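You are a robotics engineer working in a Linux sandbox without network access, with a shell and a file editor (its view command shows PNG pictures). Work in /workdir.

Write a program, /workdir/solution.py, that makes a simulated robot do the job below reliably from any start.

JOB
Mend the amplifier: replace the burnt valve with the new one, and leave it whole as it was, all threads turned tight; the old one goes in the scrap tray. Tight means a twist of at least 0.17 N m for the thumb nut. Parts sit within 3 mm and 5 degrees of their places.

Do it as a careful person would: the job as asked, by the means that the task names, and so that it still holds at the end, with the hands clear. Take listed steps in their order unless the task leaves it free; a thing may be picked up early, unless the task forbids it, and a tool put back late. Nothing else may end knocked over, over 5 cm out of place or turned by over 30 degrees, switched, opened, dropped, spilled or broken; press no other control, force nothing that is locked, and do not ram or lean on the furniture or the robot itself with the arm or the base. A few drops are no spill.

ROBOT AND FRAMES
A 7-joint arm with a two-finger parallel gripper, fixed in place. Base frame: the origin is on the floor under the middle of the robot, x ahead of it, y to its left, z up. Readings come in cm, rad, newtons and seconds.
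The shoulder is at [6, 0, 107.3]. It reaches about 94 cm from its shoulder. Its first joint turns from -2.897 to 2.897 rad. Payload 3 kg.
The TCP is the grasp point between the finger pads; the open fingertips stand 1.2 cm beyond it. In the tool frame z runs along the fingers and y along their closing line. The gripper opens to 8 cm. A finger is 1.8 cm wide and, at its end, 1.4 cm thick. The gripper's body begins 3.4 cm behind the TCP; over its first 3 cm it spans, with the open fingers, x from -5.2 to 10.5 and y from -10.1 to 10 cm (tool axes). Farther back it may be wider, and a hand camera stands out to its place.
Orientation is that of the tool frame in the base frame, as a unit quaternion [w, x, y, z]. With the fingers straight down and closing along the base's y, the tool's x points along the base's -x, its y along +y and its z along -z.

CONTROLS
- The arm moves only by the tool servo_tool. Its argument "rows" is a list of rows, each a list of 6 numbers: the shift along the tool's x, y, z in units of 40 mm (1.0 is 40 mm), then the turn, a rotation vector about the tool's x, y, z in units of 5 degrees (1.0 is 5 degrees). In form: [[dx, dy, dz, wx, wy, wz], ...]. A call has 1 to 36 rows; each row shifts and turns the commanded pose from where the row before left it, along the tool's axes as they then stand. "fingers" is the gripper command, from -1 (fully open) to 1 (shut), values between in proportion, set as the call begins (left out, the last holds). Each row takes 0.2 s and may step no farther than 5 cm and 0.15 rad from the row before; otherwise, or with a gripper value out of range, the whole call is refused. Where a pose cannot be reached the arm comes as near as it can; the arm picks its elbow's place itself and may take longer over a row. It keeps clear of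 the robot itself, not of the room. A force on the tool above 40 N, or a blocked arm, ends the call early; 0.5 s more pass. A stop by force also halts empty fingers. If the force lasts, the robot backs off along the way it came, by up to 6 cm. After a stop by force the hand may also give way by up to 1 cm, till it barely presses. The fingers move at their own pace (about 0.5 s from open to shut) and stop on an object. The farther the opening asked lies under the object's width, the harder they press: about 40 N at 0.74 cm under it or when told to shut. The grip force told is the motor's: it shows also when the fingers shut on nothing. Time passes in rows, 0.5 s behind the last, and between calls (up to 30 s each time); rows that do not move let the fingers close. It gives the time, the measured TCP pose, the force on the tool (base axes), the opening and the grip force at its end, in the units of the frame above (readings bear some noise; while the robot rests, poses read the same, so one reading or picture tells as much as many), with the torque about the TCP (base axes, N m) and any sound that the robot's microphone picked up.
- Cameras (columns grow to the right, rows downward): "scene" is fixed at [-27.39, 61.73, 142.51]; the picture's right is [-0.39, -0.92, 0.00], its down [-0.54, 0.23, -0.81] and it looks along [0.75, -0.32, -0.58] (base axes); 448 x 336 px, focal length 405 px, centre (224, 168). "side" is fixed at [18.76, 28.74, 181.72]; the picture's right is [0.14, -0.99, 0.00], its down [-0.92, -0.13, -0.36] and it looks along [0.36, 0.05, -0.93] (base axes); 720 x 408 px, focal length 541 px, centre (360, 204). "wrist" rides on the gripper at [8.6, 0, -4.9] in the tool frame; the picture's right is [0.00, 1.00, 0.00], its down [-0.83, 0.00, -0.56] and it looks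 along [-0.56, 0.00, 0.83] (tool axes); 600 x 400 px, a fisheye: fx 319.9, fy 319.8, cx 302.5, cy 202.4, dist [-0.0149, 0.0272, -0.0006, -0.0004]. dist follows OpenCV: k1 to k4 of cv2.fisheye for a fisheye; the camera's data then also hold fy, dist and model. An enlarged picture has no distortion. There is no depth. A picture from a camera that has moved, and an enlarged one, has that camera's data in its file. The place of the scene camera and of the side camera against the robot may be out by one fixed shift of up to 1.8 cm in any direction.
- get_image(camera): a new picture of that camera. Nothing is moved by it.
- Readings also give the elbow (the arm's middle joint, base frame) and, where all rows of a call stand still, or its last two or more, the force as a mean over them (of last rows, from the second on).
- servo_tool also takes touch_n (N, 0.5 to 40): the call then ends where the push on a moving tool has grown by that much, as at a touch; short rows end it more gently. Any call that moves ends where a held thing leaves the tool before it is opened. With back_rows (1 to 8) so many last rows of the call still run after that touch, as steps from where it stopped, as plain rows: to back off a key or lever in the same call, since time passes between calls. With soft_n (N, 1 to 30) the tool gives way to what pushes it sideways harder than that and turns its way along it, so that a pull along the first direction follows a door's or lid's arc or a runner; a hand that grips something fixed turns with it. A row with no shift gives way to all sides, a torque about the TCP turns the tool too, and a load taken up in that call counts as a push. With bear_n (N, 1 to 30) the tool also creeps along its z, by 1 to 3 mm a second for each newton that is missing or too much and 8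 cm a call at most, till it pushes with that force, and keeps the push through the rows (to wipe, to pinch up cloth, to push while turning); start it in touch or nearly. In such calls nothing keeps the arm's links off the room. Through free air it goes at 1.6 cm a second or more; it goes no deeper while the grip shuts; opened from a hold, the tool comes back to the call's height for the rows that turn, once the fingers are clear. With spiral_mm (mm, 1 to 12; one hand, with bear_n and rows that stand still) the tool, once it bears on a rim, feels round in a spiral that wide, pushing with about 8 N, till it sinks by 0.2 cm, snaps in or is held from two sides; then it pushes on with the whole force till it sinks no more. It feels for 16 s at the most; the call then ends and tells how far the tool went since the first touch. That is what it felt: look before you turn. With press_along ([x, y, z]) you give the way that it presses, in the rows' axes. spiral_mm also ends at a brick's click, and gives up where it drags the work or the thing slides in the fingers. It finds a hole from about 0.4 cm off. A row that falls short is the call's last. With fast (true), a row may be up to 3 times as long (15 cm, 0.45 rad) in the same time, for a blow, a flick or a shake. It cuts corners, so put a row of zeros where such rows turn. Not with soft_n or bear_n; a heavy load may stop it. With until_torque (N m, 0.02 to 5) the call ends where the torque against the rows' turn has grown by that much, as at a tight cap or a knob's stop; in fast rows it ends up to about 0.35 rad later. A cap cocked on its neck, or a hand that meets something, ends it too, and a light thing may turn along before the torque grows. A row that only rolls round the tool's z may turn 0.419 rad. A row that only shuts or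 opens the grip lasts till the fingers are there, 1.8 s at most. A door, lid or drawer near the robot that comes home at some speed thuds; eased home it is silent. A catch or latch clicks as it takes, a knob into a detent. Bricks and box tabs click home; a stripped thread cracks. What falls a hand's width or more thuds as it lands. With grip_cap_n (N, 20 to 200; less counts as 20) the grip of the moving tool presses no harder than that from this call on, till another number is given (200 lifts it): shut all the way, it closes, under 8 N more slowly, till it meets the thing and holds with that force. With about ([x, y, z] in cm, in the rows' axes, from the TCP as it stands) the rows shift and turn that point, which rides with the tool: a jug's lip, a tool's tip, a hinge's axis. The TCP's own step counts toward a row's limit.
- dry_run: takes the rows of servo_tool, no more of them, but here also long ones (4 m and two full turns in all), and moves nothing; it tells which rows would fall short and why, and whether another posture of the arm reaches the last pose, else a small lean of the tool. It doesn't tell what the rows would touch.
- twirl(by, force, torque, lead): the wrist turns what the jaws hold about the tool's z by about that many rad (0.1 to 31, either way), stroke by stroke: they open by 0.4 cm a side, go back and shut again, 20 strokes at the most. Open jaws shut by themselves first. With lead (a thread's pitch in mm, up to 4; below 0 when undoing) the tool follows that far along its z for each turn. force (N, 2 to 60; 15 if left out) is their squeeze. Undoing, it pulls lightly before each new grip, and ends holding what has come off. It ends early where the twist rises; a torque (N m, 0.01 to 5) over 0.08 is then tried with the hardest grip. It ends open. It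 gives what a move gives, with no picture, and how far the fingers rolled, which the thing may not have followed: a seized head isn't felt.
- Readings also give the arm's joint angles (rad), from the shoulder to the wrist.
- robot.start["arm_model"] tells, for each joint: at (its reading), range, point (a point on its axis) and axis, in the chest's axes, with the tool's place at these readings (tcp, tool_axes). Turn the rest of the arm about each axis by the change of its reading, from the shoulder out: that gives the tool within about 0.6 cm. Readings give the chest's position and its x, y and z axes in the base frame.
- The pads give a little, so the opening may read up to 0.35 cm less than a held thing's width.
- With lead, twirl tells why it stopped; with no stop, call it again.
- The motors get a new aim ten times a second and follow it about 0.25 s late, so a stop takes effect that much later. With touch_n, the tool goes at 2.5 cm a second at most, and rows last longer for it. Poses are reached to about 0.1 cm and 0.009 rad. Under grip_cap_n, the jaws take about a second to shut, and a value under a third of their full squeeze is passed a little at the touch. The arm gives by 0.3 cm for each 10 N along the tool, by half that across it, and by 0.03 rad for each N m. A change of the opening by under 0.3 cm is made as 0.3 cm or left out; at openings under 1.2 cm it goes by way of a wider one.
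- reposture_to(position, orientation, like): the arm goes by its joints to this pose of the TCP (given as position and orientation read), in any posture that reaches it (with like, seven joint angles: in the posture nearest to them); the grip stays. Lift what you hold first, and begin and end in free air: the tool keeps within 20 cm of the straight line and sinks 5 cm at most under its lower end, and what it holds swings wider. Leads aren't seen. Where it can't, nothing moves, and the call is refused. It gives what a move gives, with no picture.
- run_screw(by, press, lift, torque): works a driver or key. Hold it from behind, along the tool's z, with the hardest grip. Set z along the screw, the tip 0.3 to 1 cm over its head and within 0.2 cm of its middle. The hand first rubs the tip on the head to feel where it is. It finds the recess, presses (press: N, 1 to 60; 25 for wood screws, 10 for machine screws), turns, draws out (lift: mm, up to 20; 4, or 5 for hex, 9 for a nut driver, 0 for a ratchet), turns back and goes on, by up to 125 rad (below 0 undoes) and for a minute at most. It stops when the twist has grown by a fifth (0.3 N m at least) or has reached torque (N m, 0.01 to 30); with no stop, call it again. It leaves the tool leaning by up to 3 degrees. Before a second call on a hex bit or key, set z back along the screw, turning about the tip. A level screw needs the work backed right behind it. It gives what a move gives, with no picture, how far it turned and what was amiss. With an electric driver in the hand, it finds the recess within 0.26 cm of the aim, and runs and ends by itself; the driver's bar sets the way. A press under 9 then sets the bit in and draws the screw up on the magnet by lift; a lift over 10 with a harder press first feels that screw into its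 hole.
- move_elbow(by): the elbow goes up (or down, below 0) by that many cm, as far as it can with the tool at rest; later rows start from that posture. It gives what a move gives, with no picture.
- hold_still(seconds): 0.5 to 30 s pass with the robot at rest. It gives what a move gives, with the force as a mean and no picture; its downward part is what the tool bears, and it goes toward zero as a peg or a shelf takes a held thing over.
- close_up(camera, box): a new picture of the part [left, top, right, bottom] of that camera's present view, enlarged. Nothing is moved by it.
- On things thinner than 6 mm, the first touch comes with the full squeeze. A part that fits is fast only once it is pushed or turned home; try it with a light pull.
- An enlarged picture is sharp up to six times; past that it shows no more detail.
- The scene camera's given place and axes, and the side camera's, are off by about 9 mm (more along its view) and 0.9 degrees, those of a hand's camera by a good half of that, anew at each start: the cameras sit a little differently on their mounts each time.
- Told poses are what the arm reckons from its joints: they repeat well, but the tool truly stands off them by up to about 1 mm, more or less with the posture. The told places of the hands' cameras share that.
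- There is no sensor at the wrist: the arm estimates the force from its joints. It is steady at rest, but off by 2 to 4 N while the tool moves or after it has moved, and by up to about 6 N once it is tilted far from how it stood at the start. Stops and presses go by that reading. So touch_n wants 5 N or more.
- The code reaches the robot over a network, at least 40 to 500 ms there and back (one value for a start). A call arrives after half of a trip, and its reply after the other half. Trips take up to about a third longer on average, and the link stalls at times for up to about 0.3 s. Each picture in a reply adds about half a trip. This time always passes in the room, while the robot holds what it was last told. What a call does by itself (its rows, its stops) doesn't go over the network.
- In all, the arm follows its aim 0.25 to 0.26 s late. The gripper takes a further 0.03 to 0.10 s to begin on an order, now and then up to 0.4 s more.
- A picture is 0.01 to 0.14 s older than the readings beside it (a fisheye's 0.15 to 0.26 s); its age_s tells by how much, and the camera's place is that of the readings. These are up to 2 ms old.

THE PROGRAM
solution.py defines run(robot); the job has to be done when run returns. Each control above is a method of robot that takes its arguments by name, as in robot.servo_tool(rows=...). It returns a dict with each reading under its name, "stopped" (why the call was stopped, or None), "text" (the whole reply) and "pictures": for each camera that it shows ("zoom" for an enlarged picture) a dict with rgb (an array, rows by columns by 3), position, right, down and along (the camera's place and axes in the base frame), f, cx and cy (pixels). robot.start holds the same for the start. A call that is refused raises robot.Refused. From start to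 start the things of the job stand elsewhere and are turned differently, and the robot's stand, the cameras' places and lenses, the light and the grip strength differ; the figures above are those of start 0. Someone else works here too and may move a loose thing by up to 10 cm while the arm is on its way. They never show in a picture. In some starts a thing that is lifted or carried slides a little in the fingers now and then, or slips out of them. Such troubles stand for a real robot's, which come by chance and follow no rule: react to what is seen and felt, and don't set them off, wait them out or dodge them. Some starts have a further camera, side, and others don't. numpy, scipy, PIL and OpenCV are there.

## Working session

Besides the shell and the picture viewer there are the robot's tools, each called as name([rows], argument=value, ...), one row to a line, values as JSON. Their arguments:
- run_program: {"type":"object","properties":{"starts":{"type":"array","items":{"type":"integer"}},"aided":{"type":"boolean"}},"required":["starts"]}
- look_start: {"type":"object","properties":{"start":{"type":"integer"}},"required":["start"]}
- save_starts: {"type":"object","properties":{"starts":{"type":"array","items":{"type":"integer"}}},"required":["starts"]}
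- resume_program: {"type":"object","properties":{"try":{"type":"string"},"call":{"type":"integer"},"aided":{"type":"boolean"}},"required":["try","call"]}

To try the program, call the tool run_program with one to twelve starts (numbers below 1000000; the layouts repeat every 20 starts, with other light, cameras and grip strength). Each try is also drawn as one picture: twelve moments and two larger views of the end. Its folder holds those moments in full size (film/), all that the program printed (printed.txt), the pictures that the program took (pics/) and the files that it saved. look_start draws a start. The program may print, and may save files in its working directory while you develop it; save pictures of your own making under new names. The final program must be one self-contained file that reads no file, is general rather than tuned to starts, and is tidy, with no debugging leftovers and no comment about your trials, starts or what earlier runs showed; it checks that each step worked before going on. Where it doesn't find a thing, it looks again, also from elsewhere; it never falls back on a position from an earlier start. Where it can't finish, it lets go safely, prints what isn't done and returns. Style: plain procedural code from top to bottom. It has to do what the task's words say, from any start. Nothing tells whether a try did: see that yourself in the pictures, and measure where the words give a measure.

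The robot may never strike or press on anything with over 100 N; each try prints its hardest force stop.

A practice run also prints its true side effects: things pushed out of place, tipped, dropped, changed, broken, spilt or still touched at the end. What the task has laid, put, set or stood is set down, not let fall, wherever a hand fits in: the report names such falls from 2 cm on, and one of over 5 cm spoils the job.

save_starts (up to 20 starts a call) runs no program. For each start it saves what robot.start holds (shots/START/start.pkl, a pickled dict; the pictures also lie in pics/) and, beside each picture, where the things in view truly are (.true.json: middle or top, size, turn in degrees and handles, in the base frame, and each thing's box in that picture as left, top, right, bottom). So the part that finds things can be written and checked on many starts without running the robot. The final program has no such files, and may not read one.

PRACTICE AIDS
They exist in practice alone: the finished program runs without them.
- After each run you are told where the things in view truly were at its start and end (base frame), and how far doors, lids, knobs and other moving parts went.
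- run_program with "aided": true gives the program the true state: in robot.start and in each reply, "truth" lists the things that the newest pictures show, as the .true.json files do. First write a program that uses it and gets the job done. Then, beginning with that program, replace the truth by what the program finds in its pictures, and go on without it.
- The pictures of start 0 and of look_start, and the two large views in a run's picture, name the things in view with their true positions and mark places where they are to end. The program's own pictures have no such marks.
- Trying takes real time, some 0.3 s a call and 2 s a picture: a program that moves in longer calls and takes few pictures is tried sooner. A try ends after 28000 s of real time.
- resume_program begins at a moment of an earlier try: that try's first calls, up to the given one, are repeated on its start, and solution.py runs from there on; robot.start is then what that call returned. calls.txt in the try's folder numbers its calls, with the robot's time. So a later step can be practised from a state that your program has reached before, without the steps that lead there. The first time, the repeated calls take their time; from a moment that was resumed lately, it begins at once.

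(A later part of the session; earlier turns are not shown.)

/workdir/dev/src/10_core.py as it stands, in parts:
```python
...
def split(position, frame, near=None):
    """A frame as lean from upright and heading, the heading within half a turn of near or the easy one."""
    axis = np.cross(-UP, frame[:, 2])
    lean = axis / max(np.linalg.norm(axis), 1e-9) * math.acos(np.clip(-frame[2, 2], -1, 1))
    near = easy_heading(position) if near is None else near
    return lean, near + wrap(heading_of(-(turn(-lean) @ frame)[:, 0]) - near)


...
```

View /workdir/tmp/m.png

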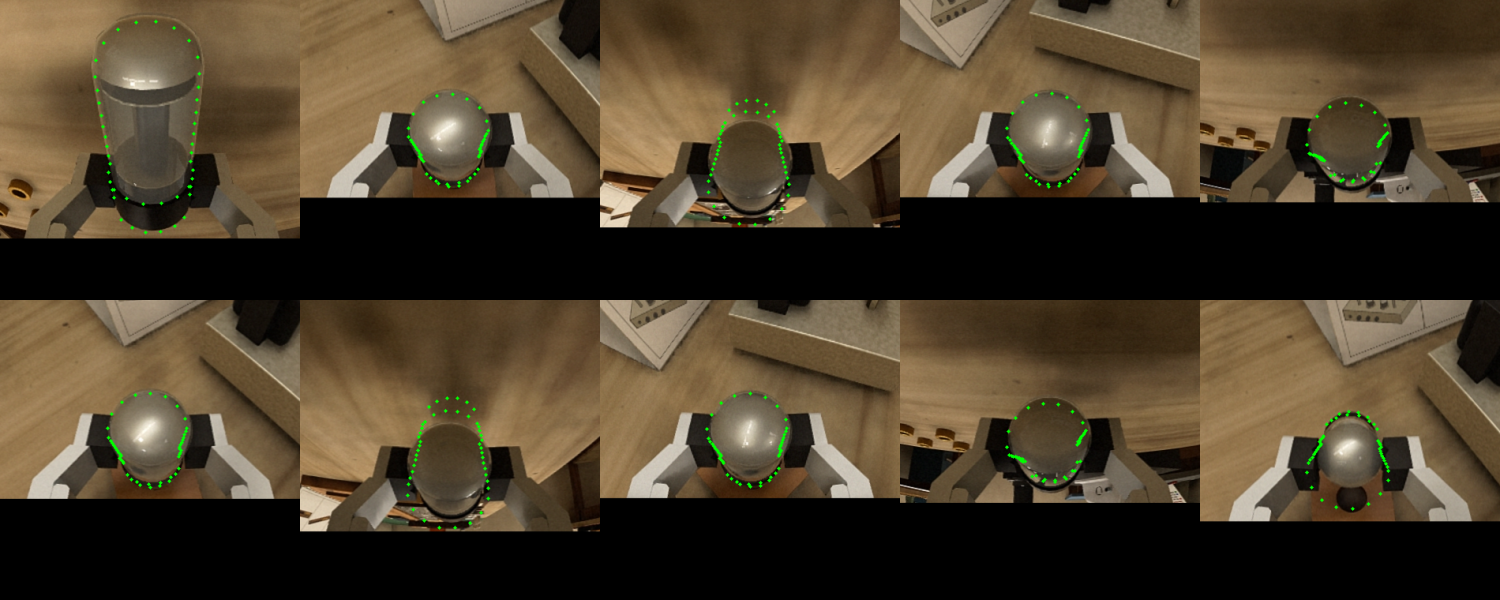

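```bash
cd /workdir && for s in 1 8 10 13 15 16 19; do echo "# $s"; grep -E "twirl .*put_nut_on|feel<lower_onto|lower_onto<put_nut_on|^twist" runs/031_start$s/log.txt | grep -v "travel<\|peek" | sed -E 's/^ +#[0-9]+ [0-9]+s //; s/\{[^}]*\}//; s/ F\[.*q\[[^]]*\]//; s/the force on the tool changed.*\[/TOUCH [/' | cut -c1-105 | awk '{printf "%s | ", $0} END{print ""}' | sed 's/\[twirl<put_nut_on\]//g; s/  */ /g; s/servo_ //g; s/\[feel<lower_onto<//g'| cut -c1-1100; done; grep -h "twirl" runs/031_start10/calls.txt | head -3; grep -h -o "stopped.*twirl<put" runs/031_start1/log.txt | head -2
```

```text
# 1
-> [1.67, 0.02, 15.26] stopped in row 23: TOUCH put_bar_on] | -> [-9.16, 0.05, 17.75] stopped in row 19: TOUCH put_nut_on] | -> [-9.18, -0.06, 17.03] stopped in row 7: TOUCH put_nut_on] | twirl -> [-9.22, -0.02, 16.7] | twirl -> [-9.22, -0.03, 16.47] | twirl -> [-9.18, -0.06, 16.42] the twist at the wrist rose to the torque asked for | -> [9.18, 0.0, 17.01] stopped in row 22: TOUCH put_nut_on] | twirl -> [9.19, -0.06, 16.76] | twirl -> [9.19, -0.06, 16.59] | twirl -> [9.19, 0.01, 16.58] the twist at the wrist rose to the torque asked for | twist -1 4 0.35 -0.01 | twist 1 8 0.36 0.03 | 
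# 8
-> [1.39, 0.0, 15.23] stopped in row 23: TOUCH put_bar_on] | -> [-9.2, -0.01, 16.99] stopped in row 23: TOUCH put_nut_on] | twirl -> [-9.21, -0.03, 16.86] | twirl -> [-9.26, -0.01, 16.6] | twirl -> [-9.17, -0.05, 16.52] the twist at the wrist rose to the torque asked for | -> [9.19, -0.01, 17.0] stopped in row 23: TOUCH put_nut_on] | twirl -> [9.16, 0.02, 16.81] | twirl -> [9.17, -0.06, 16.56] | twirl -> [9.19, -0.09, 16.49] the twist at the wrist rose to the torque asked for | twist -1 2 0.41 0.13 | twist 1 3 0.33 0.07 | 
# 10
-> [1.4, -0.05, 15.23] put_bar_on] | -> [-9.2, -0.0, 17.07] stopped in row 23: TOUCH put_nut_on] | twirl -> [-9.13, -0.13, 16.73] | twirl -> [-9.2, -0.05, 16.35] | twirl -> [-9.22, -0.05, 16.03] the twist at the wrist rose to the torque asked for | -> [9.16, -0.02, 17.02] stopped in row 23: TOUCH put_nut_on] | twirl -> [9.2, -0.25, 16.64] | twirl -> [9.13, -0.22, 16.23] | twist -1 2 0.48 0.11 | twist 1 24 0.01 0.07 | twist 1 24 -0.05 0.03 | twist 1 24 -0.01 -0.03 | twist 1 24 -0.05 0.02 | twist 1 24 0.04 0.05 | twist 1 24 0.07 -0.05 | twist 1 8 0.64 -0.01 | 
# 13
-> [1.47, -0.01, 15.32] stopped in row 22: TOUCH put_bar_on] | -> [-9.27, 0.08, 17.14] stopped in row 21: TOUCH put_nut_on] | twirl -> [-9.18, -0.0, 16.85] | twirl -> [-9.2, 0.01, 16.63] | twirl -> [-9.18, -0.02, 16.56] the twist at the wrist rose to the torque asked for | -> [9.2, 0.12, 17.77] stopped in row 17: TOUCH put_nut_on] | -> [9.19, 0.11, 17.77] stopped in row 4: TOUCH put_nut_on] | -> [9.23, -0.14, 16.97] stopped in row 4: it sank and bears again, or is held from two sides; the | twirl -> [9.14, 0.04, 16.71] | twirl -> [9.17, -0.05, 16.49] | twirl -> [9.18, -0.1, 16.42] the twist at the wrist rose to the torque asked for | twist -1 14 0.32 0.21 | twist 1 10 0.41 0.13 | 
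# 15
-> [1.5, 0.08, 15.38] put_bar_on] | -> [-9.2, 0.04, 17.67] stopped in row 20: TOUCH put_nut_on] | -> [-9.2, -0.02, 16.96] stopped in row 7: TOUCH put_nut_on] | twirl -> [-9.23, -0.02, 16.67] | twirl -> [-9.3, -0.02, 16.45] | twirl -> [-9.23, -0.05, 16.33] the twist at the wrist rose to the torque asked for | -> [9.16, -0.0, 16.93] stopped in row 21: TOUCH put_nut_on] | twirl -> [9.19, -0.04, 16.64] | twirl -> [9.21, -0.15, 16.39] | twirl -> [9.12, -0.01, 16.39] the twist at the wrist rose to the torque asked for | twist -1 2 0.47 -0.16 | twist 1 14 0.45 -0.01 | 
# 16
-> [1.46, -0.02, 15.2] stopped in row 22: TOUCH put_bar_on] | -> [-9.23, -0.0, 16.92] put_nut_on] | twirl -> [-9.3, 0.05, 16.64] | twirl -> [-9.28, 0.01, 16.41] | twirl -> [-9.16, -0.02, 16.36] the twist at the wrist rose to the torque asked for | -> [9.17, 0.04, 17.01] stopped in row 23: TOUCH put_nut_on] | twirl -> [9.17, -0.03, 16.87] | twirl -> [9.13, -0.01, 16.67] | twirl -> [9.16, -0.04, 16.61] the twist at the wrist rose to the torque asked for | twist -1 1 0.42 0.03 | twist 1 21 0.37 0.13 | 
# 19
-> [1.46, -0.04, 15.24] put_bar_on] | -> [-9.2, -0.0, 16.73] stopped in row 23: TOUCH put_nut_on] | twirl -> [-9.21, -0.01, 16.4] | twirl -> [-9.21, -0.01, 16.15] | 
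204 356.2 s twirl
206 426.5 s twirl
208 468.0 s twirl
```

```bash
cd /workdir && python3 - <<'E'
import re
for s in (1,8,10,13,15,16,3):
    cur=[];out=[]
    for l in open(f'runs/031_start{s}/log.txt'):
        if 'tighten]' in l and 'Mz' in l:
            g=re.search(r'Mz(\S+) w(\S+) g(\d+)',l); 
            if 'rest<' in l: cur=[]
            if int(g.group(3))>0: cur.append('%d'%round(100*float(g.group(1))))
            w=g.group(2)
        if l.startswith('twist'): out.append('[free %s] '%l.split()[-1]+' '.join(cur))
    print(s,'\n   '.join(out[:1]+out[-1:] if s!=3 else out[8:14]))
E
sed -n 1,40p runs/031_start1/printed.txt; ls runs/031_start1 | grep -v "^p[0-9]\|state"
```

```text
1 [free -0.01] 3 10 20 23 34
   [free 0.03] -4 28 31 23 16 8 2 13 39
8 [free 0.13] 2 30 54
   [free 0.07] 3 7 29 40
10 [free 0.11] 12 12 59
   [free -0.01] -2 9 8 14 24 25 28 24 63
13 [free 0.21] 22 40 42 38 22 25 22 35 42 31 24 28 7 22 53
   [free 0.13] 7 18 28 40 39 33 20 13 17 27 54
15 [free -0.16] -13 11 31
   [free -0.01] 11 20 27 6 11 9 29 27 4 -3 10 2 19 15 44
16 [free 0.03] 7 45
   [free 0.13] -1 20 39 14 29 20 18 6 11 29 25 19 23 7 18 26 38 40 28 16 -5 50
3 [free -0.06] -5 1 -7 15 -1 -5 13 2 0 13 11 1 -5 11 4 -3 9 0 3 1 10 0 9 10 -2
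   [free 0.01] -2 3 -3 8 4 6 3 0 -4 -1 4 0 8 1 12 8 15 -1 0 -10 4 1 -13 2 5
   [free 0.09] 8 -3 -1 4 4 12 9 5 3 18 11 2 8 1 0 14 13 -7 -1 6 6 -8 -1 -5 -13
   [free 0.06] 6 -1 10 -2 2 12 16 4 15 -6 10 13 0 -4 3 3 2 3 5 12 7 16 5 -1 -2
   [free 0.13] 10 2 24 9 -3 4 -1 -6 5 1 11 13 8 7 -2 16 1 1 0 -10 7 -5 -14 0 6
   [free -0.07] -6 10 8 6 21 5 1 -10 1 3 2 8 3 -2 8 4 6 1 -8 8 -1 3 5 4 3
calls.txt
film
film.png
log.txt
pics
printed.txt
solution.py
```

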